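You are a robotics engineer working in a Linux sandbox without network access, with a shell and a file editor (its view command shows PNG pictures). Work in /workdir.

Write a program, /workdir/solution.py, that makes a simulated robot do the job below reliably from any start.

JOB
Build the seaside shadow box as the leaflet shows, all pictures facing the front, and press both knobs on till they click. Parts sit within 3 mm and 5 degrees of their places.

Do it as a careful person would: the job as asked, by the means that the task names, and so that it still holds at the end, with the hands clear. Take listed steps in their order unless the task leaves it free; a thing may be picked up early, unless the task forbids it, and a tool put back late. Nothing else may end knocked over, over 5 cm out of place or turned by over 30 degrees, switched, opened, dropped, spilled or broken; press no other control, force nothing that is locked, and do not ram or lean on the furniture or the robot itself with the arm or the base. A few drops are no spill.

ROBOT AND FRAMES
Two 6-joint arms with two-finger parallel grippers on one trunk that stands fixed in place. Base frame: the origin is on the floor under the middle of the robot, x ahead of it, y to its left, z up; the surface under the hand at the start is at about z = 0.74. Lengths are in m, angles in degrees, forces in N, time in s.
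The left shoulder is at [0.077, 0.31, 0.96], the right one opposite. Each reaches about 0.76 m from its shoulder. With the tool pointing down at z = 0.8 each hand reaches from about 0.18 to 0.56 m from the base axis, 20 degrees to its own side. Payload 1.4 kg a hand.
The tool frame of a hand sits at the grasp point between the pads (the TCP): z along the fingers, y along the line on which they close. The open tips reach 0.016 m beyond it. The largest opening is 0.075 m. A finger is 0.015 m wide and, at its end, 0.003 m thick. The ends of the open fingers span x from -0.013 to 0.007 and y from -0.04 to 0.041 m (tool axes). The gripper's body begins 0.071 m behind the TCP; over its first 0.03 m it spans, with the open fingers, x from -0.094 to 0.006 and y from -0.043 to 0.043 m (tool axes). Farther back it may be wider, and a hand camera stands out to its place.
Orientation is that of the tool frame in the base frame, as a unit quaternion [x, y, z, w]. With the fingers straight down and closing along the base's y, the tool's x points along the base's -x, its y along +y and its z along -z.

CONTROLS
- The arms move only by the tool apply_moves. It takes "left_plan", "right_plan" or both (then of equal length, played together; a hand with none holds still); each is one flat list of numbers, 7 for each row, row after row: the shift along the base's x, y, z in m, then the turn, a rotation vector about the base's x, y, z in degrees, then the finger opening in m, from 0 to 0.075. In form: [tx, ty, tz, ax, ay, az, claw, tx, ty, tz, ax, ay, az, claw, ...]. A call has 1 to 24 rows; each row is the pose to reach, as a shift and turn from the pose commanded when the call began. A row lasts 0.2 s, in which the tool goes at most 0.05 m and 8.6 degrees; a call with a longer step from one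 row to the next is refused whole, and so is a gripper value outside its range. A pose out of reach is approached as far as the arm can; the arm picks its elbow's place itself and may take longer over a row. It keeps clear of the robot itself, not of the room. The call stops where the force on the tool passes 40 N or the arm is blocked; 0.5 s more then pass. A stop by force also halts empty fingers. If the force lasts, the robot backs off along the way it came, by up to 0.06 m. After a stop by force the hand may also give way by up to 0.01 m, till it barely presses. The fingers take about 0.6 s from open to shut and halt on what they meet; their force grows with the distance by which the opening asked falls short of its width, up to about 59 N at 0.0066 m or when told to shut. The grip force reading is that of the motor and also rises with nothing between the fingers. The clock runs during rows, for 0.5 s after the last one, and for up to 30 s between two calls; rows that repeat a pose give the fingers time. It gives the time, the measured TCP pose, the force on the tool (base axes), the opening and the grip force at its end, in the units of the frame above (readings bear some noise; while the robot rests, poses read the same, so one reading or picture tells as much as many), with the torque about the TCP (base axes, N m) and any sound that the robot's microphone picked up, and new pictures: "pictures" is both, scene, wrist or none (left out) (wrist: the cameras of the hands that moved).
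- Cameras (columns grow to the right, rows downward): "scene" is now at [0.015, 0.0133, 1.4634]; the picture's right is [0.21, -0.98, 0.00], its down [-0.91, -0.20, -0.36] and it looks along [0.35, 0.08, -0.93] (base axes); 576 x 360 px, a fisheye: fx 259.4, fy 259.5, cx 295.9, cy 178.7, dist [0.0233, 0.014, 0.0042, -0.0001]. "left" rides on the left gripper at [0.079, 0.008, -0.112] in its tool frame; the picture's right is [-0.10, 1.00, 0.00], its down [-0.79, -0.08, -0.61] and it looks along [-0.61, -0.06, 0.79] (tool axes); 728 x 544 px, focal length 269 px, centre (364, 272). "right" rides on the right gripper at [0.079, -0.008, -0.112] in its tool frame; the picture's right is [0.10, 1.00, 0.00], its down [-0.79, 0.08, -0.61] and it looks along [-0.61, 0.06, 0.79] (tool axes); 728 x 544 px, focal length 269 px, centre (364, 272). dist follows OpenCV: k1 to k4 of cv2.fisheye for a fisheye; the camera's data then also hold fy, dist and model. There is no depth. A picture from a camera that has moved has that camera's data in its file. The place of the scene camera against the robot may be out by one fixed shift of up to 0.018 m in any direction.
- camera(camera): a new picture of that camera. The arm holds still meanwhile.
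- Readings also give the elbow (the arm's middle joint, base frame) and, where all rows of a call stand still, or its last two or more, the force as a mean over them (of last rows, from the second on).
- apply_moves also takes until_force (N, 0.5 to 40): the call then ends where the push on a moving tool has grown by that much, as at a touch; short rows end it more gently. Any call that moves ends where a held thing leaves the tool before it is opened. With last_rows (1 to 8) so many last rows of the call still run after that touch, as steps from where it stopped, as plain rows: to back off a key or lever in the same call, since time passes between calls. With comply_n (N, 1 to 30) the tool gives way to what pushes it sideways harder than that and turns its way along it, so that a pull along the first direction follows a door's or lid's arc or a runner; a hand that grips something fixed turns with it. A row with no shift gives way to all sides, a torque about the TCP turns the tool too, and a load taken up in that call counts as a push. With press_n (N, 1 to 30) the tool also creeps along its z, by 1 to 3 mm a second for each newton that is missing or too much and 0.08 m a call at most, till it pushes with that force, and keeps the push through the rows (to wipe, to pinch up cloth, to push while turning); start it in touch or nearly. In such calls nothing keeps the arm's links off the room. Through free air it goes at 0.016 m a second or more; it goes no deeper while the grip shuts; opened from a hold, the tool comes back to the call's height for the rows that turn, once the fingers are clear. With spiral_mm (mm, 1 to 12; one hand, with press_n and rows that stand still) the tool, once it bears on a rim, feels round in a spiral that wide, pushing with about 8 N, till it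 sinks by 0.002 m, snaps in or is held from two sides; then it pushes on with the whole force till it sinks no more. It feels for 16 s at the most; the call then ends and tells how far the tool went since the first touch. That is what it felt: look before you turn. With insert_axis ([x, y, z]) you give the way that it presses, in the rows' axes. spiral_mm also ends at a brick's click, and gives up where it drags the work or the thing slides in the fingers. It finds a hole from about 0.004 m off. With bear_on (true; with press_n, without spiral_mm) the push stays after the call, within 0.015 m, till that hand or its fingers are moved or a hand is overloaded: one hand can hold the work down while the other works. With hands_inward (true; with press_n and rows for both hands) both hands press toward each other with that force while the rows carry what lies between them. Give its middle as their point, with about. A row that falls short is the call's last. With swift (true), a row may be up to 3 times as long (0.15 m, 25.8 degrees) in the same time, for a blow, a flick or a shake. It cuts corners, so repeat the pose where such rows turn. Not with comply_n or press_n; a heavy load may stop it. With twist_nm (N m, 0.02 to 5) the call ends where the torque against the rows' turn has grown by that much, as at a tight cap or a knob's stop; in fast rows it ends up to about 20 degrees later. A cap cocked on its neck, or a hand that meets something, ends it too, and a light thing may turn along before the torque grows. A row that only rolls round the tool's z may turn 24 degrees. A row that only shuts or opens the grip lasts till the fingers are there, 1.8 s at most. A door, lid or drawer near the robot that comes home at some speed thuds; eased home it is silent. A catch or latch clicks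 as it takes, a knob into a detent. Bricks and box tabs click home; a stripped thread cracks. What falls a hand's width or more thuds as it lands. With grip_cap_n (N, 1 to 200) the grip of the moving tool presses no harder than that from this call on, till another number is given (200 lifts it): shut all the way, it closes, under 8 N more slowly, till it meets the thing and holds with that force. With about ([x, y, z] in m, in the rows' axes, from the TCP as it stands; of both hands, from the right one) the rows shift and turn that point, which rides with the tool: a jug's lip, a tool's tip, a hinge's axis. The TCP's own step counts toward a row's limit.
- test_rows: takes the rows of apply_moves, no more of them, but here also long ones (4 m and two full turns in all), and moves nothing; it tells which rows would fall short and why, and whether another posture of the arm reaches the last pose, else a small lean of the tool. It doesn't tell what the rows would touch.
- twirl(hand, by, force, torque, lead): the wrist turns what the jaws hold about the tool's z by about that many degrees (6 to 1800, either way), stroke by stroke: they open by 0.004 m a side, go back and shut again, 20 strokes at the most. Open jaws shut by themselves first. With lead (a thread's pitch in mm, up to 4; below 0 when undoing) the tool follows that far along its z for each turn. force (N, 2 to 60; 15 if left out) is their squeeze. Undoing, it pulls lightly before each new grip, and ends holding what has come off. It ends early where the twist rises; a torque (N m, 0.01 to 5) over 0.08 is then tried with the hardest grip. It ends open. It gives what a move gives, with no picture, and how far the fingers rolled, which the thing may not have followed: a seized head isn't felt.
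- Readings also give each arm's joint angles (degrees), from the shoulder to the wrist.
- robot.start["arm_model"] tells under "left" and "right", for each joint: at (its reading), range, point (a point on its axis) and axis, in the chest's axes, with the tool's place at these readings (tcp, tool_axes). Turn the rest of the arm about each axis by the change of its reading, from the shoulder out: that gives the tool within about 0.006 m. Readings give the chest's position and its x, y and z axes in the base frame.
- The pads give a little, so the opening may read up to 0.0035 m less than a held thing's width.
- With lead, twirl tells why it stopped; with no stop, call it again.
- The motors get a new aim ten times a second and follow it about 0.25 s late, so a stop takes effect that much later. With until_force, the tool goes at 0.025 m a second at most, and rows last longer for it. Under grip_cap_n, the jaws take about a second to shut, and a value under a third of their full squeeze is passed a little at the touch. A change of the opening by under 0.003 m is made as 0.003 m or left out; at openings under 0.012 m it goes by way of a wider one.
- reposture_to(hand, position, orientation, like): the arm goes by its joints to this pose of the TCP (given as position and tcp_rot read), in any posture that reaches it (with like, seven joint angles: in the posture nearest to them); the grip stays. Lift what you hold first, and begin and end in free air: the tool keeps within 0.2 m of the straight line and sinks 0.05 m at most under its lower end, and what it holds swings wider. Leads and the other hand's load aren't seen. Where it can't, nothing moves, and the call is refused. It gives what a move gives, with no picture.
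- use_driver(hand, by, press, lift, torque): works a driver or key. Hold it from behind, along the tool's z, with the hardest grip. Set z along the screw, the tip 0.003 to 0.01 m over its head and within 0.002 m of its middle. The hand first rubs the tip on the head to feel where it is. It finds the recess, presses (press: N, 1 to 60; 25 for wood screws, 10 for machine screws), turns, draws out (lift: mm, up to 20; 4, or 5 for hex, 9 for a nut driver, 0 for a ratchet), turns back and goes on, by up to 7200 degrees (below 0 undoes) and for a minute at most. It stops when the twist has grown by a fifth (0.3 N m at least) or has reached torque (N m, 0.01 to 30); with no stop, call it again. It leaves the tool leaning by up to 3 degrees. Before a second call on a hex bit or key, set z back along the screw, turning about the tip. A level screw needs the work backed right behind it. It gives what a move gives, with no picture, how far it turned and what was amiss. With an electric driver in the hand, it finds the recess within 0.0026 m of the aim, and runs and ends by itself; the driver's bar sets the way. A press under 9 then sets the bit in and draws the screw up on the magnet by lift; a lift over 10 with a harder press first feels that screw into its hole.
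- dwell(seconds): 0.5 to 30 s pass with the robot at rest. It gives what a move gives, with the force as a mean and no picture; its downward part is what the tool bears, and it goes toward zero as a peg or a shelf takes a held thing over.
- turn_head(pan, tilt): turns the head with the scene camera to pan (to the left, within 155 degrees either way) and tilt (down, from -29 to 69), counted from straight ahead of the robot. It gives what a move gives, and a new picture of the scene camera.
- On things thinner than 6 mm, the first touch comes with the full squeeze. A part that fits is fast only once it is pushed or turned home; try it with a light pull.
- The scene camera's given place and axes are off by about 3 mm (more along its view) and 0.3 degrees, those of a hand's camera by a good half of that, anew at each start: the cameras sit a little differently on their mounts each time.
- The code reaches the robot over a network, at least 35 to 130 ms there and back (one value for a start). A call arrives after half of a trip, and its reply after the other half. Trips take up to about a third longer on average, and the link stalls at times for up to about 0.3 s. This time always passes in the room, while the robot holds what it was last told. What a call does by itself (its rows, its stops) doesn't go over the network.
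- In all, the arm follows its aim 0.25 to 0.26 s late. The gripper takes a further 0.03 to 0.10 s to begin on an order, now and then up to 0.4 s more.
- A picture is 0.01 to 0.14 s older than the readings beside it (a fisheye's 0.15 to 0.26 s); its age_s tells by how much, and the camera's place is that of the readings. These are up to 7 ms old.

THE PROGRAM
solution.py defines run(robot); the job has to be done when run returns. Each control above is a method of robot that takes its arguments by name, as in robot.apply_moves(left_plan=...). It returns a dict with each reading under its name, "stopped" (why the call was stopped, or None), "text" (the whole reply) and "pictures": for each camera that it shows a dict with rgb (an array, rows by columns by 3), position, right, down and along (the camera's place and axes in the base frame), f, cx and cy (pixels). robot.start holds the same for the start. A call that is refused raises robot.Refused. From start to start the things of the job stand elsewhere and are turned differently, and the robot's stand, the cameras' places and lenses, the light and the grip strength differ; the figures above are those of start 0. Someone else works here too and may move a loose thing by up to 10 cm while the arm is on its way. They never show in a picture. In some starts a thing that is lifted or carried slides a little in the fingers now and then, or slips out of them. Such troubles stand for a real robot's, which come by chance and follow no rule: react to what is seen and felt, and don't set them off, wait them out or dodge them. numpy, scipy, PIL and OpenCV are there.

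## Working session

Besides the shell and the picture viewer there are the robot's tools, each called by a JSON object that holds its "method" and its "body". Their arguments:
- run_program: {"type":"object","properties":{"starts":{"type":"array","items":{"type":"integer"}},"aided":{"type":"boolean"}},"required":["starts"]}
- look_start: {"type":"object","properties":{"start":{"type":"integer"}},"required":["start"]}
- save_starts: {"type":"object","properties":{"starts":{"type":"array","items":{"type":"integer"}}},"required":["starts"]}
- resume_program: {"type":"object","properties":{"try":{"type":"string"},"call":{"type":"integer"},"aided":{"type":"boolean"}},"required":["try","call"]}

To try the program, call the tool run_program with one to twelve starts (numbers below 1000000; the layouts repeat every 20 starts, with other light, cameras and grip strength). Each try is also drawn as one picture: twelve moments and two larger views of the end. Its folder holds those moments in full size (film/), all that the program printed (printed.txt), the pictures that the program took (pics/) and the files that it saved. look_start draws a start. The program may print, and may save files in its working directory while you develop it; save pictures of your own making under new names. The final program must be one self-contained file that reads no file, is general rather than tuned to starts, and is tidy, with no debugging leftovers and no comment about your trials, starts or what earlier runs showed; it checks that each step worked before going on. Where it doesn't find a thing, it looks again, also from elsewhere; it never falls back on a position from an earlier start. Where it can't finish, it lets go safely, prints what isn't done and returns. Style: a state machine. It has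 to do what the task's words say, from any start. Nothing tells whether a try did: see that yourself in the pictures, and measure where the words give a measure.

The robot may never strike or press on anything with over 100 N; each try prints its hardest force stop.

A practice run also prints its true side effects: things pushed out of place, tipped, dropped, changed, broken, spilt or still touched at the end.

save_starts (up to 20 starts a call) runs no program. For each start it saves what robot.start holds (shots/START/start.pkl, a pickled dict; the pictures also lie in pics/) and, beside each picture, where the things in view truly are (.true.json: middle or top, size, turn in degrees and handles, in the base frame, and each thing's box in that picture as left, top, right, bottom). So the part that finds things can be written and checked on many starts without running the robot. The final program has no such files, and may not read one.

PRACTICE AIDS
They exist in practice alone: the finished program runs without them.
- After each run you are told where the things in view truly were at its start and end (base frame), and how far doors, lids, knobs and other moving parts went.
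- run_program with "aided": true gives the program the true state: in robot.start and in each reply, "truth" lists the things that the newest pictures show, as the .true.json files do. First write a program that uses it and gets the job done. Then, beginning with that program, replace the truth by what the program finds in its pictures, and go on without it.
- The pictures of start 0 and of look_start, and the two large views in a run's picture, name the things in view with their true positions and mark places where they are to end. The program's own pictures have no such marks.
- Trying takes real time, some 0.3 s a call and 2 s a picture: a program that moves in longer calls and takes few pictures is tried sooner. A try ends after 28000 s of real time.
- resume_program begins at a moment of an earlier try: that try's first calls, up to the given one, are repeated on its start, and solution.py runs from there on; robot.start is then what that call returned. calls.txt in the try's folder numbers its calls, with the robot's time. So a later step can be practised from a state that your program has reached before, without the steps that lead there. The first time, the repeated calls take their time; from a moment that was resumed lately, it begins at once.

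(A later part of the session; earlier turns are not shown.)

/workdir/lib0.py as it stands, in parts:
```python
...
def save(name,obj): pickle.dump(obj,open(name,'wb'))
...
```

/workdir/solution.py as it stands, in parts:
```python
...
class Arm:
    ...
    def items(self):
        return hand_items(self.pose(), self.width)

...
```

View /tmp/k306.png

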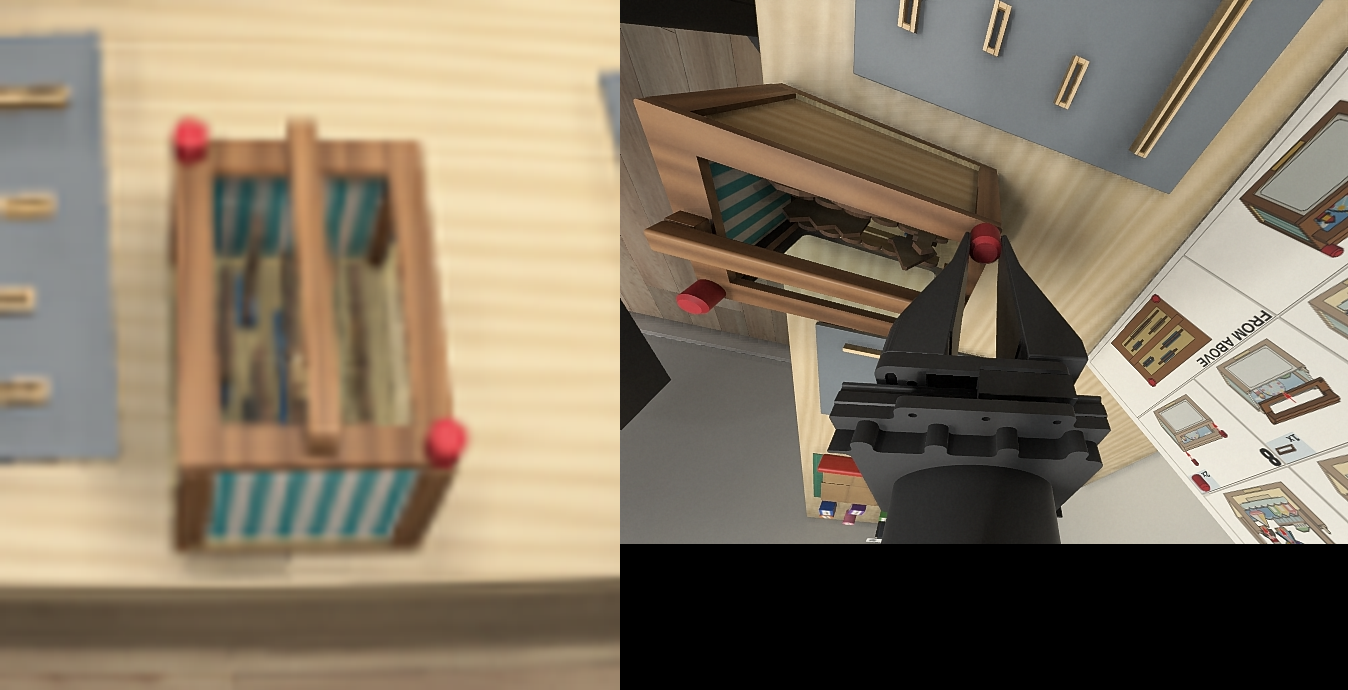

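{"method": "run_program", "body": {"starts": [314,315,316,317,318,319,320,321,322,323], "aided": false}}

```text
start 314: the program ran to its end; ended at 1183 s after 564 calls; force stops 0; side effects: none; picture: runs/052_start314/film.png
truly, at the start (base frame, m): shadow box frame middle [0.458, -0.131, 0.8], turned 50.0 degrees; surf cutout middle [0.327, 0.278, 0.76], turned -92.0 degrees; beach hut cutout middle [0.321, 0.131, 0.77], turned -92.0 degrees; boat cutout middle [0.376, 0.129, 0.778], turned -92.0 degrees; wave cutout middle [0.382, 0.276, 0.765], turned -92.0 degrees; pier cutout middle [0.442, 0.286, 0.778], turned -92.0 degrees; lighthouse cutout middle [0.435, 0.117, 0.791], turned -92.0 degrees; big wheel cutout middle [0.439, 0.197, 0.791], turned -92.0 degrees; striped side panel middle [0.517, 0.275, 0.792], turned -92.0 degrees; striped side panel middle [0.511, 0.143, 0.792], turned -92.0 degrees; sky panel middle [0.538, -0.412, 0.792], turned -88.0 degrees; clear pane middle [0.483, -0.414, 0.792], turned -88.0 degrees; top frame middle [0.308, -0.432, 0.767], turned 80.0 degrees; corner knob middle [0.444, -0.566, 0.756], turned -177.0 degrees; corner knob middle [0.495, -0.546, 0.756], turned 161.0 degrees; panel board middle [0.424, -0.446, 0.75], turned -88.0 degrees
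truly, at the end (base frame, m): shadow box frame middle [0.359, -0.061, 0.8], turned 53.0 degrees; surf cutout middle [0.388, -0.082, 0.766], turned 53.0 degrees; beach hut cutout middle [0.351, -0.1, 0.776], turned 52.0 degrees; boat cutout middle [0.396, -0.041, 0.784], turned 53.0 degrees; wave cutout middle [0.359, -0.06, 0.771], turned 53.0 degrees; pier cutout middle [0.325, -0.074, 0.784], turned 52.0 degrees; lighthouse cutout middle [0.372, -0.01, 0.797], turned 52.0 degrees; big wheel cutout middle [0.332, -0.035, 0.797], turned 53.0 degrees; striped side panel middle [0.409, 0.005, 0.798], turned -37.0 degrees; striped side panel middle [0.31, -0.126, 0.798], turned -37.0 degrees; sky panel middle [0.315, -0.027, 0.798], turned 53.0 degrees; clear pane middle [0.404, -0.095, 0.798], turned 53.0 degrees; top frame middle [0.359, -0.061, 0.858], turned -127.0 degrees; corner knob middle [0.365, 0.036, 0.859], turned 87.0 degrees; corner knob middle [0.354, -0.158, 0.859], turned 33.0 degrees; panel board middle [0.424, -0.446, 0.75], turned -88.0 degrees
The shadow box is built, and both knobs have clicked.

start 315: the program ran to its end; ended at 1315 s after 618 calls; force stops 0; side effects: none; picture: runs/052_start315/film.png
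truly, at the start (base frame, m): shadow box frame middle [0.511, -0.026, 0.8], turned -19.0 degrees; surf cutout middle [0.373, 0.321, 0.76], turned -87.0 degrees; beach hut cutout middle [0.38, 0.175, 0.77], turned -87.0 degrees; boat cutout middle [0.435, 0.177, 0.778], turned -87.0 degrees; wave cutout middle [0.427, 0.324, 0.765], turned -87.0 degrees; pier cutout middle [0.487, 0.34, 0.778], turned -87.0 degrees; lighthouse cutout middle [0.495, 0.17, 0.791], turned -87.0 degrees; big wheel cutout middle [0.491, 0.25, 0.791], turned -87.0 degrees; striped side panel middle [0.562, 0.335, 0.792], turned -87.0 degrees; striped side panel middle [0.569, 0.203, 0.792], turned -87.0 degrees; sky panel middle [0.605, -0.3, 0.792], turned -90.0 degrees; clear pane middle [0.55, -0.3, 0.792], turned -90.0 degrees; top frame middle [0.407, -0.244, 0.761], turned -7.0 degrees; corner knob middle [0.412, -0.416, 0.756], turned -23.0 degrees; corner knob middle [0.566, -0.418, 0.756], turned 48.0 degrees; panel board middle [0.49, -0.33, 0.75], turned -90.0 degrees
truly, at the end (base frame, m): shadow box frame middle [0.396, -0.007, 0.8], turned 60.0 degrees; surf cutout middle [0.427, -0.026, 0.766], turned 60.0 degrees; beach hut cutout middle [0.393, -0.047, 0.776], turned 60.0 degrees; boat cutout middle [0.429, 0.017, 0.784], turned 60.0 degrees; wave cutout middle [0.395, -0.007, 0.771], turned 60.0 degrees; pier cutout middle [0.364, -0.026, 0.784], turned 60.0 degrees; lighthouse cutout middle [0.402, 0.045, 0.797], turned 60.0 degrees; big wheel cutout middle [0.366, 0.014, 0.797], turned 60.0 degrees; striped side panel middle [0.436, 0.065, 0.798], turned 150.0 degrees; striped side panel middle [0.355, -0.079, 0.798], turned -30.0 degrees; sky panel middle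 [0.347, 0.02, 0.798], turned 60.0 degrees; clear pane middle [0.445, -0.035, 0.798], turned 60.0 degrees; top frame middle [0.397, -0.007, 0.858], turned 60.0 degrees; corner knob middle [0.403, -0.104, 0.859], turned 126.0 degrees; corner knob middle [0.388, 0.089, 0.859], turned 108.0 degrees; panel board middle [0.49, -0.326, 0.75], turned -90.0 degrees
The shadow box is built, and both knobs have clicked.

start 316: the program ran to its end; ended at 1231 s after 595 calls; force stops 0; side effects: none; picture: runs/052_start316/film.png
truly, at the start (base frame, m): shadow box frame middle [0.494, -0.031, 0.8], turned -92.0 degrees; surf cutout middle [0.339, 0.337, 0.76], turned -94.0 degrees; beach hut cutout middle [0.328, 0.191, 0.77], turned -94.0 degrees; boat cutout middle [0.383, 0.187, 0.778], turned -94.0 degrees; wave cutout middle [0.393, 0.333, 0.765], turned -94.0 degrees; pier cutout middle [0.454, 0.342, 0.778], turned -94.0 degrees; lighthouse cutout middle [0.442, 0.173, 0.791], turned -94.0 degrees; big wheel cutout middle [0.448, 0.252, 0.791], turned -94.0 degrees; striped side panel middle [0.528, 0.328, 0.792], turned -94.0 degrees; striped side panel middle [0.519, 0.196, 0.792], turned -94.0 degrees; sky panel middle [0.531, -0.339, 0.792], turned -93.0 degrees; clear pane middle [0.476, -0.337, 0.792], turned -93.0 degrees; top frame middle [0.356, -0.332, 0.77], turned -93.0 degrees; corner knob middle [0.381, -0.448, 0.756], turned 53.0 degrees; corner knob middle [0.425, -0.452, 0.756], turned -111.0 degrees; cutout board middle [0.439, 0.268, 0.75], turned -94.0 degrees
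truly, at the end (base frame, m): shadow box frame middle [0.361, -0.014, 0.8], turned -128.0 degrees; surf cutout middle [0.333, 0.008, 0.766], turned -128.0 degrees; beach hut cutout middle [0.37, 0.024, 0.776], turned -128.0 degrees; boat cutout middle [0.325, -0.034, 0.784], turned -128.0 degrees; wave cutout middle [0.362, -0.015, 0.771], turned -128.0 degrees; pier cutout middle [0.396, -0.001, 0.784], turned -128.0 degrees; lighthouse cutout middle [0.349, -0.065, 0.797], turned -128.0 degrees; big wheel cutout middle [0.388, -0.04, 0.797], turned -128.0 degrees; striped side panel middle [0.31, -0.079, 0.798], turned 142.0 degrees; striped side panel middle [0.411, 0.051, 0.798], turned -38.0 degrees; sky panel middle [0.406, -0.049, 0.798], turned -128.0 degrees; clear pane middle [0.316, 0.021, 0.798], turned -128.0 degrees; top frame middle [0.361, -0.014, 0.858], turned 52.0 degrees; corner knob middle [0.355, -0.111, 0.859], turned 136.0 degrees; corner knob middle [0.367, 0.083, 0.859], turned -58.0 degrees; panel board middle [0.415, -0.364, 0.75], turned -93.0 degrees
The shadow box is built, and both knobs have clicked.

start 317: the program ran to its end; ended at 1198 s after 568 calls; force stops 0; side effects: none; picture: runs/052_start317/film.png
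truly, at the start (base frame, m): shadow box frame middle [0.458, -0.071, 0.8], turned -119.0 degrees; surf cutout middle [0.334, 0.277, 0.76], turned -96.0 degrees; beach hut cutout middle [0.319, 0.131, 0.77], turned -96.0 degrees; boat cutout middle [0.374, 0.125, 0.778], turned -96.0 degrees; wave cutout middle [0.389, 0.272, 0.765], turned -96.0 degrees; pier cutout middle [0.45, 0.279, 0.778], turned -96.0 degrees; lighthouse cutout middle [0.433, 0.109, 0.791], turned -96.0 degrees; big wheel cutout middle [0.441, 0.189, 0.791], turned -96.0 degrees; striped side panel middle [0.523, 0.262, 0.792], turned -96.0 degrees; striped side panel middle [0.51, 0.131, 0.792], turned -96.0 degrees; sky panel middle [0.528, -0.359, 0.792], turned -85.0 degrees; clear pane middle [0.473, -0.363, 0.792], turned -85.0 degrees; top frame middle [0.336, -0.359, 0.77], turned -120.0 degrees; corner knob middle [0.451, -0.494, 0.756], turned -152.0 degrees; corner knob middle [0.521, -0.501, 0.756], turned 177.0 degrees; cutout board middle [0.432, 0.205, 0.75], turned -96.0 degrees
truly, at the end (base frame, m): shadow box frame middle [0.344, -0.06, 0.8], turned -121.0 degrees; surf cutout middle [0.313, -0.041, 0.766], turned -121.0 degrees; beach hut cutout middle [0.348, -0.02, 0.776], turned -121.0 degrees; boat cutout middle [0.31, -0.084, 0.784], turned -121.0 degrees; wave cutout middle [0.345, -0.061, 0.771], turned -121.0 degrees; pier cutout middle [0.377, -0.043, 0.784], turned -121.0 degrees; lighthouse cutout middle [0.337, -0.112, 0.797], turned -121.0 degrees; big wheel cutout middle [0.374, -0.083, 0.797], turned -121.0 degrees; striped side panel middle [0.302, -0.131, 0.798], turned 149.0 degrees; striped side panel middle [0.387, 0.01, 0.798], turned -31.0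 degrees; sky panel middle [0.392, -0.089, 0.798], turned -121.0 degrees; clear pane middle [0.296, -0.032, 0.798], turned -121.0 degrees; top frame middle [0.344, -0.06, 0.858], turned -121.0 degrees; corner knob middle [0.339, 0.037, 0.859], turned 118.0 degrees; corner knob middle [0.349, -0.157, 0.859], turned -155.0 degrees; panel board middle [0.416, -0.398, 0.75], turned -85.0 degrees
The shadow box is built, and both knobs have clicked.

start 318: the program ran to its end; ended at 1085 s after 526 calls; force stops 0; side effects: none; picture: runs/052_start318/film.png
truly, at the start (base frame, m): shadow box frame middle [0.37, -0.02, 0.8], turned -5.0 degrees; surf cutout middle [0.284, 0.354, 0.76], turned -94.0 degrees; beach hut cutout middle [0.273, 0.207, 0.77], turned -94.0 degrees; boat cutout middle [0.328, 0.203, 0.778], turned -94.0 degrees; wave cutout middle [0.339, 0.35, 0.765], turned -94.0 degrees; pier cutout middle [0.4, 0.358, 0.778], turned -94.0 degrees; lighthouse cutout middle [0.387, 0.188, 0.791], turned -94.0 degrees; big wheel cutout middle [0.393, 0.268, 0.791], turned -94.0 degrees; striped side panel middle [0.474, 0.343, 0.792], turned -94.0 degrees; striped side panel middle [0.464, 0.211, 0.792], turned -94.0 degrees; sky panel middle [0.491, -0.32, 0.792], turned -81.0 degrees; clear pane middle [0.437, -0.329, 0.792], turned -81.0 degrees; top frame middle [0.282, -0.322, 0.767], turned -167.0 degrees; corner knob middle [0.34, -0.473, 0.756], turned 116.0 degrees; corner knob middle [0.41, -0.478, 0.756], turned 69.0 degrees; cutout board middle [0.384, 0.284, 0.75], turned -94.0 degrees
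truly, at the end (base frame, m): shadow box frame middle [0.37, -0.019, 0.8], turned -6.0 degrees; surf cutout middle [0.366, -0.055, 0.766], turned -5.0 degrees; beach hut cutout middle [0.332, -0.033, 0.776], turned -6.0 degrees; boat cutout middle [0.406, -0.04, 0.784], turned -6.0 degrees; wave cutout middle [0.37, -0.018, 0.771], turned -6.0 degrees; pier cutout middle [0.339, 0.003, 0.784], turned -6.0 degrees; lighthouse cutout middle [0.419, -0.003, 0.797], turned -6.0 degrees; big wheel cutout middle [0.377, 0.017, 0.797], turned -6.0 degrees; striped side panel middle [0.451, -0.027, 0.798], turned 84.0 degrees; striped side panel middle [0.287, -0.011, 0.798], turned -96.0 degrees; sky panel middle [0.375, 0.037, 0.798], turned -5.0 degrees; clear pane middle [0.365, -0.075, 0.798], turned -6.0 degrees; top frame middle [0.37, -0.019, 0.858], turned 174.0 degrees; corner knob middle [0.284, -0.066, 0.859], turned 22.0 degrees; panel board middle [0.382, -0.368, 0.75], turned -81.0 degrees; cutout board middle [0.385, 0.284, 0.75], turned -94.0 degrees
The shadow box is built, and both knobs have clicked.

start 319: the program ran to its end; ended at 1298 s after 636 calls; force stops 0; side effects: none; picture: runs/052_start319/film.png
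truly, at the start (base frame, m): shadow box frame middle [0.584, 0.058, 0.8], turned -89.0 degrees; surf cutout middle [0.393, 0.392, 0.76], turned -90.0 degrees; beach hut cutout middle [0.392, 0.245, 0.77], turned -90.0 degrees; boat cutout middle [0.447, 0.245, 0.778], turned -90.0 degrees; wave cutout middle [0.448, 0.392, 0.765], turned -90.0 degrees; pier cutout middle [0.508, 0.405, 0.778], turned -90.0 degrees; lighthouse cutout middle [0.507, 0.235, 0.791], turned -90.0 degrees; big wheel cutout middle [0.508, 0.315, 0.791], turned -90.0 degrees; striped side panel middle [0.583, 0.396, 0.792], turned -90.0 degrees; striped side panel middle [0.582, 0.264, 0.792], turned -90.0 degrees; sky panel middle [0.575, -0.235, 0.792], turned -92.0 degrees; clear pane middle [0.52, -0.233, 0.792], turned -92.0 degrees; top frame middle [0.384, -0.154, 0.761], turned 173.0 degrees; corner knob middle [0.43, -0.354, 0.756], turned 103.0 degrees; corner knob middle [0.52, -0.37, 0.756], turned -56.0 degrees; panel board middle [0.459, -0.261, 0.75], turned -92.0 degrees
truly, at the end (base frame, m): shadow box frame middle [0.402, 0.056, 0.8], turned -120.0 degrees; wave cutout middle [0.403, 0.056, 0.771], turned -120.0 degrees; pier cutout middle [0.434, 0.075, 0.784], turned -120.0 degrees; big wheel cutout middle [0.432, 0.035, 0.797], turned -120.0 degrees; striped side panel middle [0.361, -0.015, 0.798], turned 150.0 degrees; striped side panel middle [0.443, 0.128, 0.798], turned -30.0 degrees; sky panel middle [0.451, 0.029, 0.798], turned -119.0 degrees; clear pane middle [0.353, 0.084, 0.798], turned -120.0 degrees; top frame middle [0.402, 0.057, 0.858], turned -119.0 degrees; corner knob middle [0.409, -0.041, 0.859], turned -16.0 degrees; corner knob middle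 [0.394, 0.153, 0.859], turned 35.0 degrees; panel board middle [0.434, -0.261, 0.75], turned -92.0 degrees; cutout board middle [0.498, 0.332, 0.75], turned -91.0 degrees; red tape gun middle [0.499, -0.628, 0.769], turned 0.0 degrees
The shadow box is built, and both knobs have clicked.

start 320: the program ran to its end; ended at 1165 s after 566 calls; force stops 0; side effects: none; picture: runs/052_start320/film.png
truly, at the start (base frame, m): shadow box frame middle [0.357, -0.117, 0.8], turned 119.0 degrees; surf cutout middle [0.278, 0.306, 0.76], turned -92.0 degrees; beach hut cutout middle [0.274, 0.159, 0.77], turned -92.0 degrees; boat cutout middle [0.329, 0.157, 0.778], turned -92.0 degrees; wave cutout middle [0.333, 0.304, 0.765], turned -92.0 degrees; pier cutout middle [0.394, 0.316, 0.778], turned -92.0 degrees; lighthouse cutout middle [0.389, 0.146, 0.791], turned -92.0 degrees; big wheel cutout middle [0.391, 0.226, 0.791], turned -92.0 degrees; striped side panel middle [0.468, 0.305, 0.792], turned -92.0 degrees; striped side panel middle [0.465, 0.173, 0.792], turned -92.0 degrees; sky panel middle [0.501, -0.368, 0.792], turned -91.0 degrees; clear pane middle [0.446, -0.367, 0.792], turned -91.0 degrees; top frame middle [0.304, -0.344, 0.77], turned 141.0 degrees; corner knob middle [0.301, -0.481, 0.756], turned 65.0 degrees; corner knob middle [0.464, -0.497, 0.756], turned 167.0 degrees; cutout board middle [0.382, 0.241, 0.75], turned -92.0 degrees
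truly, at the end (base frame, m): shadow box frame middle [0.333, -0.055, 0.8], turned 38.0 degrees; surf cutout middle [0.356, -0.083, 0.766], turned 38.0 degrees; beach hut cutout middle [0.315, -0.09, 0.776], turned 38.0 degrees; boat cutout middle [0.374, -0.044, 0.784], turned 38.0 degrees; wave cutout middle [0.333, -0.054, 0.771], turned 38.0 degrees; pier cutout middle [0.297, -0.059, 0.784], turned 38.0 degrees; lighthouse cutout middle [0.358, -0.009, 0.797], turned 38.0 degrees; big wheel cutout middle [0.314, -0.023, 0.797], turned 38.0 degrees; striped side panel middle [0.399, -0.004, 0.798], turned 128.0 degrees; striped side panel middle [0.269, -0.105, 0.798], turned -52.0 degrees; sky panel middle [0.298, -0.011, 0.798], turned 38.0 degrees; clear pane middle [0.368, -0.099, 0.798], turned 38.0 degrees; top frame middle [0.334, -0.054, 0.858], turned -142.0 degrees; corner knob middle [0.303, -0.147, 0.859], turned 14.0 degrees; corner knob middle [0.363, 0.038, 0.859], turned -125.0 degrees; panel board middle [0.385, -0.396, 0.75], turned -91.0 degrees
The shadow box is built, and both knobs have clicked.

start 321: the program ran to its end; ended at 1145 s after 567 calls; force stops 0; side effects: none; picture: runs/052_start321/film.png
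truly, at the start (base frame, m): shadow box frame middle [0.527, -0.14, 0.8], turned -23.0 degrees; surf cutout middle [0.389, 0.238, 0.76], turned -92.0 degrees; beach hut cutout middle [0.384, 0.091, 0.77], turned -92.0 degrees; boat cutout middle [0.439, 0.09, 0.778], turned -92.0 degrees; wave cutout middle [0.444, 0.237, 0.765], turned -92.0 degrees; pier cutout middle [0.504, 0.248, 0.778], turned -92.0 degrees; lighthouse cutout middle [0.499, 0.078, 0.791], turned -92.0 degrees; big wheel cutout middle [0.502, 0.158, 0.791], turned -92.0 degrees; striped side panel middle [0.579, 0.236, 0.792], turned -92.0 degrees; striped side panel middle [0.575, 0.104, 0.792], turned -92.0 degrees; sky panel middle [0.594, -0.396, 0.792], turned -83.0 degrees; clear pane middle [0.539, -0.402, 0.792], turned -83.0 degrees; top frame middle [0.409, -0.392, 0.769], turned -29.0 degrees; corner knob middle [0.411, -0.553, 0.756], turned -83.0 degrees; corner knob middle [0.459, -0.538, 0.756], turned 110.0 degrees; panel board middle [0.483, -0.439, 0.75], turned -83.0 degrees
truly, at the end (base frame, m): shadow box frame middle [0.406, -0.052, 0.8], turned 1.0 degrees; surf cutout middle [0.406, -0.088, 0.766], turned 1.0 degrees; beach hut cutout middle [0.37, -0.07, 0.776], turned 1.0 degrees; boat cutout middle [0.444, -0.069, 0.784], turned 1.0 degrees; wave cutout middle [0.406, -0.051, 0.771], turned 0.0 degrees; pier cutout middle [0.374, -0.034, 0.784], turned 0.0 degrees; lighthouse cutout middle [0.454, -0.031, 0.797], turned 1.0 degrees; big wheel cutout middle [0.409, -0.015, 0.797], turned 1.0 degrees; striped side panel middle [0.488, -0.052, 0.798], turned -90.0 degrees; striped side panel middle [0.324, -0.053, 0.798], turned -89.0 degrees; sky panel middle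 [0.406, 0.004, 0.798], turned 1.0 degrees; clear pane middle [0.407, -0.108, 0.798], turned 1.0 degrees; top frame middle [0.407, -0.052, 0.858], turned 1.0 degrees; corner knob middle [0.326, -0.108, 0.859], turned -172.0 degrees; panel board middle [0.483, -0.439, 0.75], turned -83.0 degrees
The shadow box is built, and both knobs have clicked.

start 322: the program ran to its end; ended at 1102 s after 544 calls; force stops 0; side effects: none; picture: runs/052_start322/film.png
truly, at the start (base frame, m): shadow box frame middle [0.378, -0.082, 0.8], turned -69.0 degrees; surf cutout middle [0.231, 0.247, 0.76], turned -88.0 degrees; beach hut cutout middle [0.236, 0.1, 0.77], turned -88.0 degrees; boat cutout middle [0.291, 0.102, 0.778], turned -88.0 degrees; wave cutout middle [0.286, 0.249, 0.765], turned -88.0 degrees; pier cutout middle [0.346, 0.264, 0.778], turned -88.0 degrees; lighthouse cutout middle [0.351, 0.094, 0.791], turned -88.0 degrees; big wheel cutout middle [0.349, 0.174, 0.791], turned -88.0 degrees; striped side panel middle [0.421, 0.257, 0.792], turned -88.0 degrees; striped side panel middle [0.425, 0.125, 0.792], turned -88.0 degrees; sky panel middle [0.456, -0.392, 0.792], turned -92.0 degrees; clear pane middle [0.401, -0.39, 0.792], turned -92.0 degrees; top frame middle [0.294, -0.301, 0.761], turned -179.0 degrees; corner knob middle [0.309, -0.524, 0.756], turned -21.0 degrees; corner knob middle [0.417, -0.527, 0.756], turned -94.0 degrees; cutout board middle [0.338, 0.188, 0.75], turned -88.0 degrees
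truly, at the end (base frame, m): shadow box frame middle [0.325, -0.074, 0.8], turned 14.0 degrees; surf cutout middle [0.334, -0.108, 0.766], turned 15.0 degrees; beach hut cutout middle [0.295, -0.099, 0.776], turned 15.0 degrees; boat cutout middle [0.366, -0.08, 0.784], turned 14.0 degrees; wave cutout middle [0.325, -0.072, 0.771], turned 14.0 degrees; pier cutout middle [0.29, -0.063, 0.784], turned 14.0 degrees; lighthouse cutout middle [0.366, -0.041, 0.797], turned 15.0 degrees; big wheel cutout middle [0.32, -0.037, 0.797], turned 14.0 degrees; striped side panel middle [0.405, -0.053, 0.798], turned -76.0 degrees; striped side panel middle [0.245, -0.095, 0.798], turned -76.0 degrees; sky panel middle [0.311, -0.019, 0.798], turned 14.0 degrees; clear pane middle [0.339, -0.128, 0.798], turned 14.0 degrees; top frame middle [0.325, -0.073, 0.858], turned -166.0 degrees; corner knob middle [0.389, -0.001, 0.859], turned -97.0 degrees; corner knob middle [0.26, -0.146, 0.859], turned -140.0 degrees; panel board middle [0.34, -0.417, 0.75], turned -92.0 degrees
The shadow box is built, and both knobs have clicked.

start 323: the program ran to its end; ended at 1128 s after 569 calls; force stops 0; side effects: none; picture: runs/052_start323/film.png
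truly, at the start (base frame, m): shadow box frame middle [0.444, -0.122, 0.8], turned -64.0 degrees; surf cutout middle [0.292, 0.251, 0.76], turned -89.0 degrees; beach hut cutout middle [0.295, 0.104, 0.77], turned -89.0 degrees; boat cutout middle [0.35, 0.105, 0.778], turned -89.0 degrees; wave cutout middle [0.347, 0.252, 0.765], turned -89.0 degrees; pier cutout middle [0.407, 0.267, 0.778], turned -89.0 degrees; lighthouse cutout middle [0.41, 0.097, 0.791], turned -89.0 degrees; big wheel cutout middle [0.409, 0.177, 0.791], turned -89.0 degrees; striped side panel middle [0.482, 0.259, 0.792], turned -89.0 degrees; striped side panel middle [0.485, 0.127, 0.792], turned -89.0 degrees; sky panel middle [0.475, -0.415, 0.792], turned -92.0 degrees; clear pane middle [0.42, -0.413, 0.792], turned -92.0 degrees; top frame middle [0.26, -0.4, 0.768], turned -23.0 degrees; corner knob middle [0.298, -0.55, 0.756], turned 102.0 degrees; corner knob middle [0.349, -0.563, 0.756], turned 125.0 degrees; cutout board middle [0.398, 0.191, 0.75], turned -89.0 degrees
truly, at the end (base frame, m): shadow box frame middle [0.318, -0.057, 0.8], turned 0.0 degrees; surf cutout middle [0.318, -0.093, 0.766], turned 0.0 degrees; beach hut cutout middle [0.282, -0.074, 0.776], turned 0.0 degrees; boat cutout middle [0.356, -0.074, 0.784], turned 0.0 degrees; lighthouse cutout middle [0.366, -0.036, 0.797], turned -1.0 degrees; big wheel cutout middle [0.322, -0.02, 0.797], turned 0.0 degrees; striped side panel middle [0.4, -0.057, 0.798], turned -90.0 degrees; striped side panel middle [0.236, -0.057, 0.798], turned -90.0 degrees; sky panel middle [0.319, -0.001, 0.798], turned 0.0 degrees; clear pane middle [0.318, -0.114, 0.798], turned 0.0 degrees; top frame middle [0.319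, -0.057, 0.858], turned 0.0 degrees; corner knob middle [0.237, -0.111, 0.859], turned 160.0 degrees; corner knob middle [0.399, -0.003, 0.859], turned 36.0 degrees; panel board middle [0.359, -0.441, 0.75], turned -92.0 degrees; cutout board middle [0.399, 0.191, 0.75], turned -89.0 degrees; red tape gun middle [0.399, -0.778, 0.769], turned 0.0 degrees
Trouble: the box is not in sight.
The shadow box is built, and both knobs have clicked.
```

```bash
cd /workdir && cat > /tmp/meas.py <<'EOF'
import numpy as np
# box x,y,yaw ; then name:(x,y,z,yaw)
D={
314:((.359,-.061,53),dict(surf=(.388,-.082,.766,53),huts=(.351,-.1,.776,52),boat=(.396,-.041,.784,53),wave=(.359,-.06,.771,53),pier=(.325,-.074,.784,52),light=(.372,-.01,.797,52),wheel=(.332,-.035,.797,53),s1=(.409,.005,.798,-37),s2=(.31,-.126,.798,-37),sky=(.315,-.027,.798,53),pane=(.404,-.095,.798,53),lid=(.359,-.061,.858,-127),k1=(.365,.036,.859,0),k2=(.354,-.158,.859,0))),
315:((.396,-.007,60),dict(surf=(.427,-.026,.766,60),huts=(.393,-.047,.776,60),boat=(.429,.017,.784,60),wave=(.395,-.007,.771,60),pier=(.364,-.026,.784,60),light=(.402,.045,.797,60),wheel=(.366,.014,.797,60),s1=(.436,.065,.798,150),s2=(.355,-.079,.798,-30),sky=(.347,.02,.798,60),pane=(.445,-.035,.798,60),lid=(.397,-.007,.858,60),k1=(.403,-.104,.859,0),k2=(.388,.089,.859,0))),
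316:((.361,-.014,-128),dict(surf=(.333,.008,.766,-128),huts=(.37,.024,.776,-128),boat=(.325,-.034,.784,-128),wave=(.362,-.015,.771,-128),pier=(.396,-.001,.784,-128),light=(.349,-.065,.797,-128),wheel=(.388,-.04,.797,-128),s1=(.31,-.079,.798,142),s2=(.411,.051,.798,-38),sky=(.406,-.049,.798,-128),pane=(.316,.021,.798,-128),lid=(.361,-.014,.858,52),k1=(.355,-.111,.859,0),k2=(.367,.083,.859,0))),
317:((.344,-.06,-121),dict(surf=(.313,-.041,.766,-121),huts=(.348,-.02,.776,-121),boat=(.31,-.084,.784,-121),wave=(.345,-.061,.771,-121),pier=(.377,-.043,.784,-121),light=(.337,-.112,.797,-121),wheel=(.374,-.083,.797,-121),s1=(.302,-.131,.798,149),s2=(.387,.01,.798,-31),sky=(.392,-.089,.798,-121),pane=(.296,-.032,.798,-121),lid=(.344,-.06,.858,-121),k1=(.339,.037,.859,0),k2=(.349,-.157,.859,0))),
318:((.37,-.019,-6),dict(surf=(.366,-.055,.766,-5),huts=(.332,-.033,.776,-6),boat=(.406,-.04,.784,-6),wave=(.37,-.018,.771,-6),pier=(.339,.003,.784,-6),light=(.419,-.003,.797,-6),wheel=(.377,.017,.797,-6),s1=(.451,-.027,.798,84),s2=(.287,-.011,.798,-96),sky=(.375,.037,.798,-5),pane=(.365,-.075,.798,-6),lid=(.37,-.019,.858,174),k1=(.284,-.066,.859,0))),
319:((.402,.056,-120),dict(wave=(.403,.056,.771,-120),pier=(.434,.075,.784,-120),wheel=(.432,.035,.797,-120),s1=(.361,-.015,.798,150),s2=(.443,.128,.798,-30),sky=(.451,.029,.798,-119),pane=(.353,.084,.798,-120),lid=(.402,.057,.858,-119),k1=(.409,-.041,.859,0),k2=(.394,.153,.859,0))),
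320:((.333,-.055,38),dict(surf=(.356,-.083,.766,38),huts=(.315,-.09,.776,38),boat=(.374,-.044,.784,38),wave=(.333,-.054,.771,38),pier=(.297,-.059,.784,38),light=(.358,-.009,.797,38),wheel=(.314,-.023,.797,38),s1=(.399,-.004,.798,128),s2=(.269,-.105,.798,-52),sky=(.298,-.011,.798,38),pane=(.368,-.099,.798,38),lid=(.334,-.054,.858,-142),k1=(.303,-.147,.859,0),k2=(.363,.038,.859,0))),
321:((.406,-.052,1),dict(surf=(.406,-.088,.766,1),huts=(.37,-.07,.776,1),boat=(.444,-.069,.784,1),wave=(.406,-.051,.771,0),pier=(.374,-.034,.784,0),light=(.454,-.031,.797,1),wheel=(.409,-.015,.797,1),s1=(.488,-.052,.798,-90),s2=(.324,-.053,.798,-89),sky=(.406,.004,.798,1),pane=(.407,-.108,.798,1),lid=(.407,-.052,.858,1),k1=(.326,-.108,.859,0))),
322:((.325,-.074,14),dict(surf=(.334,-.108,.766,15),huts=(.295,-.099,.776,15),boat=(.366,-.08,.784,14),wave=(.325,-.072,.771,14),pier=(.29,-.063,.784,14),light=(.366,-.041,.797,15),wheel=(.32,-.037,.797,14),s1=(.405,-.053,.798,-76),s2=(.245,-.095,.798,-76),sky=(.311,-.019,.798,14),pane=(.339,-.128,.798,14),lid=(.325,-.073,.858,-166),k1=(.389,-.001,.859,0),k2=(.26,-.146,.859,0))),
323:((.318,-.057,0),dict(surf=(.318,-.093,.766,0),huts=(.282,-.074,.776,0),boat=(.356,-.074,.784,0),light=(.366,-.036,.797,-1),wheel=(.322,-.02,.797,0),s1=(.4,-.057,.798,-90),s2=(.236,-.057,.798,-90),sky=(.319,-.001,.798,0),pane=(.318,-.114,.798,0),lid=(.319,-.057,.858,0),k1=(.237,-.111,.859,0),k2=(.399,-.003,.859,0))),
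}
R={}
for s,((bx,by,a),P) in D.items():
    c,n=np.cos(np.radians(a)),np.sin(np.radians(a))
    for k,(x,y,z,t) in P.items():
        u,v=(x-bx)*c+(y-by)*n,-(x-bx)*n+(y-by)*c
        if k[0] in 'sk' and k[1] in '12': k=k[0]+('+' if u>0 else '-')
        R.setdefault(k,[]).append((u*1e3,v*1e3,z*1e3,(t-a+180)%360-180))
for k,r in R.items():
    r=np.array(r); m=np.median(r[:,:3],0)
    print(k.ljust(6),len(r),np.round(m,1),'max off %.1f mm'%np.linalg.norm(r[:,:3]-m,axis=1).max(),'' if k[0]=='k' else sorted(set(r[:,3].astype(int))))
EOF
python3 /tmp/meas.py; grep -n -i -E "^(SLOTS|PARTS|CUTOUTS|PLATES|PINS|PEGS)|Plate\(|Part\(" solution.py | head -30
python3 -c "
from PIL import Image
import glob
o=Image.new('RGB',(1500,1000))
for i,s in enumerate((318,321,319,323)):
    f=sorted(glob.glob('/workdir/runs/052_start%d/film/*.png'%s))[-1]
    a=Image.open(f).convert('RGB'); w,h=a.size
    o.paste(a.crop((int(w*.25),int(h*.3),int(w*.78),int(h*.85))).resize((750,490),Image.LANCZOS),((i%2)*750,(i//2)*500))
o.save('/tmp/e4.png')"
```

```text
surf   9 [-1.00e-01 -3.60e+01  7.66e+02] max off 1.0 mm [np.int64(0), np.int64(1)]
huts   9 [-36.  -17.1 776. ] max off 0.9 mm [np.int64(-1), np.int64(0), np.int64(1)]
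boat   9 [ 38.  -16.8 784. ] max off 1.1 mm [np.int64(0)]
wave   9 [2.00e-01 1.00e+00 7.71e+02] max off 1.0 mm [np.int64(-1), np.int64(0)]
pier   9 [-31.7  19.  784. ] max off 1.5 mm [np.int64(-1), np.int64(0)]
light  9 [ 48.   20.9 797. ] max off 1.3 mm [np.int64(-1), np.int64(0), np.int64(1)]
wheel  10 [  3.9  37.  797. ] max off 0.9 mm [np.int64(0)]
s+     10 [ 82.4  -0.  798. ] max off 1.5 mm [np.int64(-91), np.int64(-90), np.int64(90)]
s-     10 [-8.21e+01 -2.00e-01  7.98e+02] max off 1.4 mm [np.int64(-90), np.int64(90)]
sky    10 [-2.00e-01  5.60e+01  7.98e+02] max off 1.2 mm [np.int64(0), np.int64(1)]
pane   10 [ 3.00e-01 -5.63e+01  7.98e+02] max off 0.9 mm [np.int64(0)]
lid    10 [1.00e-01 0.00e+00 8.58e+02] max off 1.3 mm [np.int64(-180), np.int64(0), np.int64(1)]
k+     8 [ 80.5  54.7 859. ] max off 1.4 mm 
k-     10 [-80.5 -54.5 859. ] max off 1.3 mm 
575:PINS = (np.array([-80.5, -54.5]), np.array([80.5, 54.5]))
593:def plate(pieces, paint=(), edge=PLYWOOD, back=BIRCH):
616:    return plate(pieces, paint)
626:    return plate(pieces, paint)
630:    return plate([tab(18, (45, 110, 160), 21.5), ([(-15, 21.5), (15, 21.5), (22, 31.5), (-22, 31.5)], RED),
638:    return plate([tab(38), (rectangle(-34, 34, 9.5, 44), (105, 165, 195)), (rectangle(-28, -2, 44, 54), WHITE),
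650:    return plate([tab(22), ([(-18, 9.5), (18, 9.5), (16, 20), (11, 25), (-12, 25), (-17, 21)], (105, 95, 88)),
658:    return plate([tab(26), (disc(0, 58, 29, 24), PALE_BLUE),
666:    return plate([(rectangle(-50, 50, 0, 90), WHITE)],
671:    return plate([(rectangle(-76, 76, 0, 90), (125, 180, 230))],
721:CUTOUTS = {
791:    sheet = plate([(rectangle(-210, 210, 0, 297), WHITE)], patches, WHITE, WHITE)
1076:        scores = sum(cv2.matchTemplate(area[..., k:k + 3].copy(), template[..., k:k + 3].copy(), cv2.TM_CCORR)
1558:class Part(Thing):
1613:            cutout = Part(name, mesh, "left", grips, 4, at(*socket, FLOOR_TOP), SOCKET_DEPTH, 9.5)
1621:            self.stand(Part(name, side_mesh(), "left", grips, 4, seat, grooves, HOLDER_DEPTH, (0, 180), 5), holder)
1625:            self.stand(Part(name, mesh, "right", grips, 4, at(0, y, FLOOR_TOP), grooves, HOLDER_DEPTH, short=5), holder)
1629:        self.lid = Part("top frame", lid_mesh(), "right", grips_at(at(0, 0, 11), (0, 12, -12), leans[:5], (0,)), 14,
1634:        self.knobs = [Part(name, knob_mesh(), "right", grips, 18, at(*pin, lid_top), PIN_TOP - lid_top,
1894:def apart(first, second):
2122:                bodies = apart(balls[balls[:, 3] > 0], near[near[:, 3] > 0])
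2123:                if min(gaps) > 0.03 and apart(balls, far) > 0.05 and bodies > 0.02:
2252:                if apart(arm.balls(angles[k]), company) > 0.06:
2283:        if apart(arm.balls(arm.joints.angles), company) > 0.05:
2584:        room = min(0.04, apart(arm.balls(arm.joints.angles), company) - 0.005)
2586:        if spare > -1 and apart(arm.balls(target), company) > room:
2588:                if all(apart(arm.balls(angles), company) > room for angles in path):
```

View /tmp/e4.png

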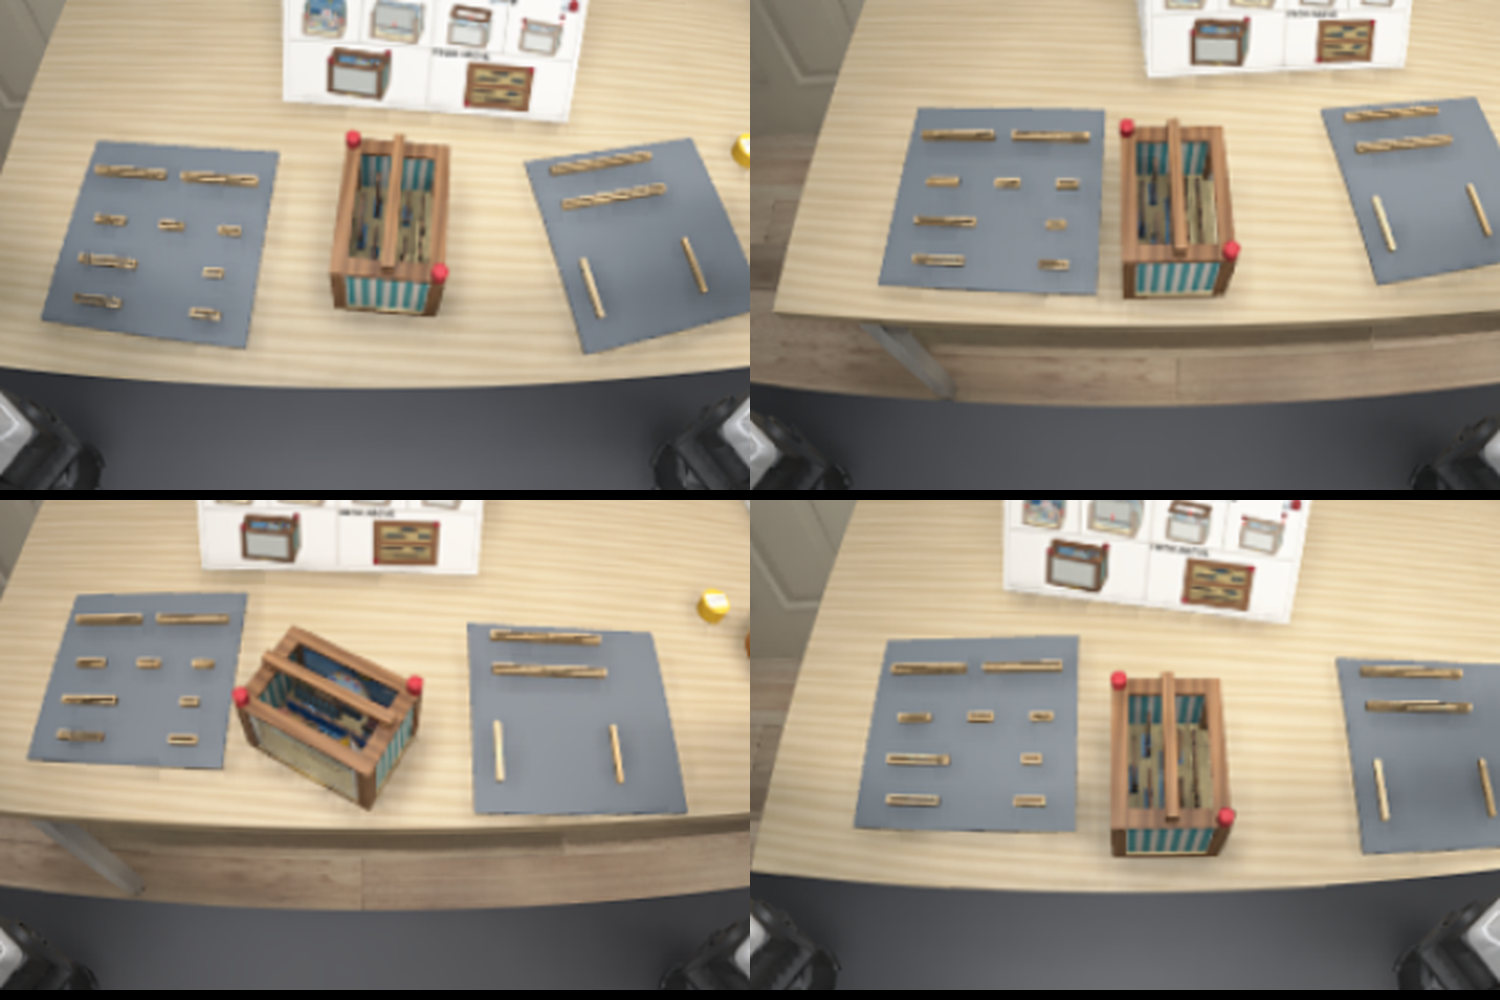

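```bash
cd /workdir && grep -n -i "board" solution.py | head -60; grep -n "not in sight" solution.py; ls runs/052_start319/pics/*.png | wc -l; ls runs/052_start319/pics/*.png | xargs -n1 basename | tr '\n' ' '; echo; ls runs/052_start323/pics/*.png | xargs -n1 basename | tr '\n' ' '
```

```text
574:BOARD_TOP, FLOOR_TOP, POST_TOP, PIN_TOP, LID_THICKNESS, SOCKET_DEPTH = 7.0, 12.0, 103.0, 118.5, 5.8, 8.6
719:# For each cutout: its mesh, the length of its tab, its holder on the board, its socket in the box,
758:def board_mesh(holders, rails=()):
759:    mesh = Mesh().block((-140, 140), (-140, 140), (0, BOARD_TOP), CHARCOAL, SLATE)
761:        add_socket(mesh, x, y, BOARD_TOP, length, depth, BEECH, CHARCOAL)
763:        mesh.block((x - 4, x + 4), (-100, -20), (BOARD_TOP, 15.5), BEECH)
1578:        self.upright, self.board, self.holder, self.crowns, self.holds = depth > 0, None, None, [], []
1608:        self.boards = {"left": self.add("cutout board", board_mesh(slots)),
1609:                       "right": self.add("panel board", board_mesh(long_slots, RAILS))}
1638:            part.board, part.holder = self.boards["right"], at(0, -60, BOARD_TOP)
1640:        self.unknown = [*self.boards.values(), self.box, self.leaflet, self.lid, *self.knobs]
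1643:        rails = [at(x, y, BOARD_TOP + 3, 90) for x in RAILS for y in (-35, -85)]
1645:                        self.boards["left"]: [(at(*holder, BOARD_TOP + 3), 10.7 * MM) for holder, _, _ in slots],
1646:                        self.boards["right"]: [(rail, 8 * MM) for rail in rails]}
1652:        part.board, part.holder = self.boards[part.side], at(*holder, BOARD_TOP)
1653:        part.parent, part.local = part.board, part.holder
1661:        return [thing for thing in (self.box, *self.boards.values(), self.leaflet, *self.parts)
1665:        """The height of the surface, board or table, at a place."""
1666:        for board in self.boards.values():
1667:            if self.lies_on(board, place):
1668:                return TABLE_Z + BOARD_TOP * MM
1671:    def lies_on(self, board, place):
1672:        known = board in self.boards.values() and board not in self.unknown
1673:        return known and np.abs(apply(inverse(board.pose()), place)[:2]).max() < 0.14
1676:        """The box or board that is nearest to a place."""
1677:        return min((self.box, *self.boards.values()),
1711:        """Searches a picture for the things whose places are unknown: first the boards, then the rest near them."""
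1712:        left, right = self.boards.values()
1713:        for board, y in ((left, 0.25), (right, -0.33)):
1714:            if board in self.unknown:
1715:                self.seek(view, board, np.array([0.41, y, TABLE_Z]), 0.2)
1733:        for base, local in [(self.box, part.seat)] + [(part.board, part.holder)] * part.upright:
1742:        """Whether the top frame or a knob rests the right way up on the table or on a board."""
1831:        known = [part.board.pose() @ part.holder, self.kit.box.pose() @ part.seat]
1953:            items.append((NEIGHBOURS, self.homes[self.kit.boards["right"]]))
1959:        """How near to the robot the box may come: the table's edge lies a little before the boards."""
2069:        It is best if the part ends up with the arm on the side of its board, and in a hold not yet tried.
2078:            spare, own = arm.solve(ways)[1].min(1), part.board is self.kit.boards[arm.side]
2141:        for spot, board in itertools.product(spots, self.kit.boards.values()):
2142:            spot = apply(board.pose(), spot)
2143:            place, astray = shift(*spot[:2], self.kit.level(spot)), not self.kit.lies_on(part.board, spot)
2183:    def board_goal(self, board, parts):
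2184:        """The nearest pose of a board at which its next part, and if can be the rest, are in easy reach; or None."""
2185:        parts = [part for part in parts if part is parts[0] or part.parent is board]
2186:        room = 0.1 + apply(inverse(self.homes[board]), board.pose()[:3, 3])[1]
2187:        if self.kit.lies_on(board, parts[0].pose()[:3, 3]):
2189:                goal = board.pose() @ shift(y=-pull)
2190:                move = goal @ inverse(board.pose())
2431:        While their board's place is in doubt the striped panels are left out, as they also fit one stripe off.
2434:        if anchor is self.kit.boards["left"] and view.doubt(anchor) > 3.5:
2774:        """Each hand looks at its board and at the box, which tells how its joints are off."""
2775:        boards = self.kit.boards
2778:            for thing in (boards[arm.side], self.kit.box):
2781:        self.plan.homes = {board: board.pose() for board in boards.values()}
2820:        """Chooses the grip for the next part. Its board is drawn nearer first if it is hard to reach."""
2823:            self.mover, self.goal = part.board, self.plan.board_goal(part.board, self.todo)
2844:        """Slides the box or a board over the table toward its goal."""
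2878:            part.holder = inverse(part.board.pose()) @ shift(x=forward) @ part.pose()
2887:        self.belief.loosen(part.board, flat(1, 0.5))
2907:                        part.side, at_home = "right", kit.lies_on(part.board, place[:3, 3])
2559:            raise Trouble(f"the {thing.name} is not in sight")
2704:            raise Trouble(f"the {fitting.base.name} is not in sight")
2768:            raise Trouble("not in sight: " + ", ".join(thing.name for thing in kit.unknown))
2911:        raise Trouble(f"the dropped {part.name} is not in sight")
159
000_left.png 000_right.png 000_scene.png 004_scene.png 007_right.png 008_right.png 012_right.png 018_left.png 019_left.png 023_left.png 027_left.png 030_left.png 055_left.png 060_left.png 063_left.png 075_left.png 079_right.png 083_right.png 084_left.png 091_right.png 092_left.png 094_left.png 098_right.png 099_left.png 101_left.png 104_left.png 114_left.png 119_right.png 122_right.png 123_left.png 130_right.png 131_left.png 133_left.png 137_right.png 138_left.png 143_left.png 145_left.png 153_left.png 157_right.png 159_right.png 160_left.png 167_right.png 168_left.png 171_left.png 175_left.png 177_right.png 178_left.png 182_left.png 184_left.png 193_left.png 195_right.png 198_right.png 199_left.png 203_right.png 204_left.png 206_left.png 210_right.png 211_left.png 215_left.png 218_left.png 226_left.png 230_right.png 232_right.png 233_left.png 244_right.png 245_left.png 247_left.png 251_left.png 253_right.png 254_left.png 256_left.png 259_left.png 267_left.png 271_right.png 273_right.png 274_left.png 282_right.png 283_left.png 285_left.png 292_left.png 294_right.png 295_left.png 300_left.png 303_left.png 309_left.png 311_right.png 313_right.png 314_left.png 325_right.png 326_left.png 328_left.png 334_left.png 336_right.png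 337_left.png 343_left.png 349_left.png 352_left.png 367_left.png 372_left.png 374_left.png 385_left.png 388_right.png 390_right.png 392_left.png 408_right.png 409_left.png 412_left.png 415_left.png 424_left.png 427_right.png 431_right.png 432_left.png 450_right.png 451_left.png 455_right.png 458_right.png 475_right.png 477_right.png 479_right.png 495_right.png 498_right.png 500_right.png 509_right.png 512_left.png 515_left.png 516_right.png 532_left.png 533_right.png 536_right.png 538_right.png 546_right.png 550_left.png 554_left.png 555_right.png 572_left.png 573_right.png 578_right.png 582_right.png 584_right.png 590_right.png 591_right.png 593_right.png 599_right.png 602_right.png 606_right.png 609_right.png 619_right.png 620_right.png 622_right.png 630_right.png 642_right.png 644_right.png 650_right.png 651_right.png 653_right.png 661_right.png 673_left.png 675_left.png 691_left.png 
000_left.png 000_right.png 000_scene.png 005_scene.png 008_right.png 009_right.png 012_right.png 019_left.png 020_left.png 024_left.png 031_right.png 032_right.png 040_scene.png 044_right.png 046_right.png 065_right.png 069_left.png 072_left.png 084_left.png 088_right.png 091_right.png 092_left.png 099_right.png 101_left.png 104_left.png 108_right.png 109_left.png 112_left.png 115_left.png 122_left.png 123_right.png 126_right.png 127_left.png 136_right.png 137_left.png 141_right.png 142_left.png 145_right.png 146_left.png 149_left.png 153_right.png 154_left.png 157_left.png 159_left.png 166_left.png 167_right.png 171_right.png 172_left.png 180_right.png 181_left.png 185_left.png 190_left.png 192_right.png 193_left.png 197_left.png 199_left.png 205_left.png 206_right.png 210_right.png 211_left.png 222_right.png 223_left.png 225_left.png 228_right.png 229_left.png 233_left.png 236_left.png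 241_left.png 242_right.png 245_right.png 246_left.png 255_right.png 256_left.png 261_left.png 266_left.png 268_right.png 269_left.png 272_left.png 274_left.png 281_left.png 283_right.png 285_right.png 286_left.png 294_right.png 295_left.png 298_left.png 305_left.png 307_right.png 308_left.png 312_left.png 314_left.png 323_left.png 324_right.png 327_right.png 328_left.png 333_right.png 334_left.png 337_left.png 341_left.png 343_right.png 344_left.png 350_left.png 353_left.png 355_left.png 366_left.png 368_right.png 370_right.png 371_left.png 394_right.png 395_left.png 398_left.png 400_left.png 406_left.png 409_right.png 413_right.png 414_left.png 436_right.png 437_left.png 441_right.png 444_right.png 456_right.png 459_left.png 463_left.png 464_right.png 485_left.png 486_right.png 489_right.png 493_right.png 499_right.png 500_left.png 503_left.png 504_right.png 521_left.png 522_right.png 527_right.png 530_right.png 532_right.png 539_right.png 540_right.png 543_right.png 551_right.png 554_right.png 557_right.png 560_right.png 566_right.png 567_right.png 571_right.png 580_right.png 591_right.png 593_right.png 600_right.png 601_right.png 605_right.png 612_right.png 
```

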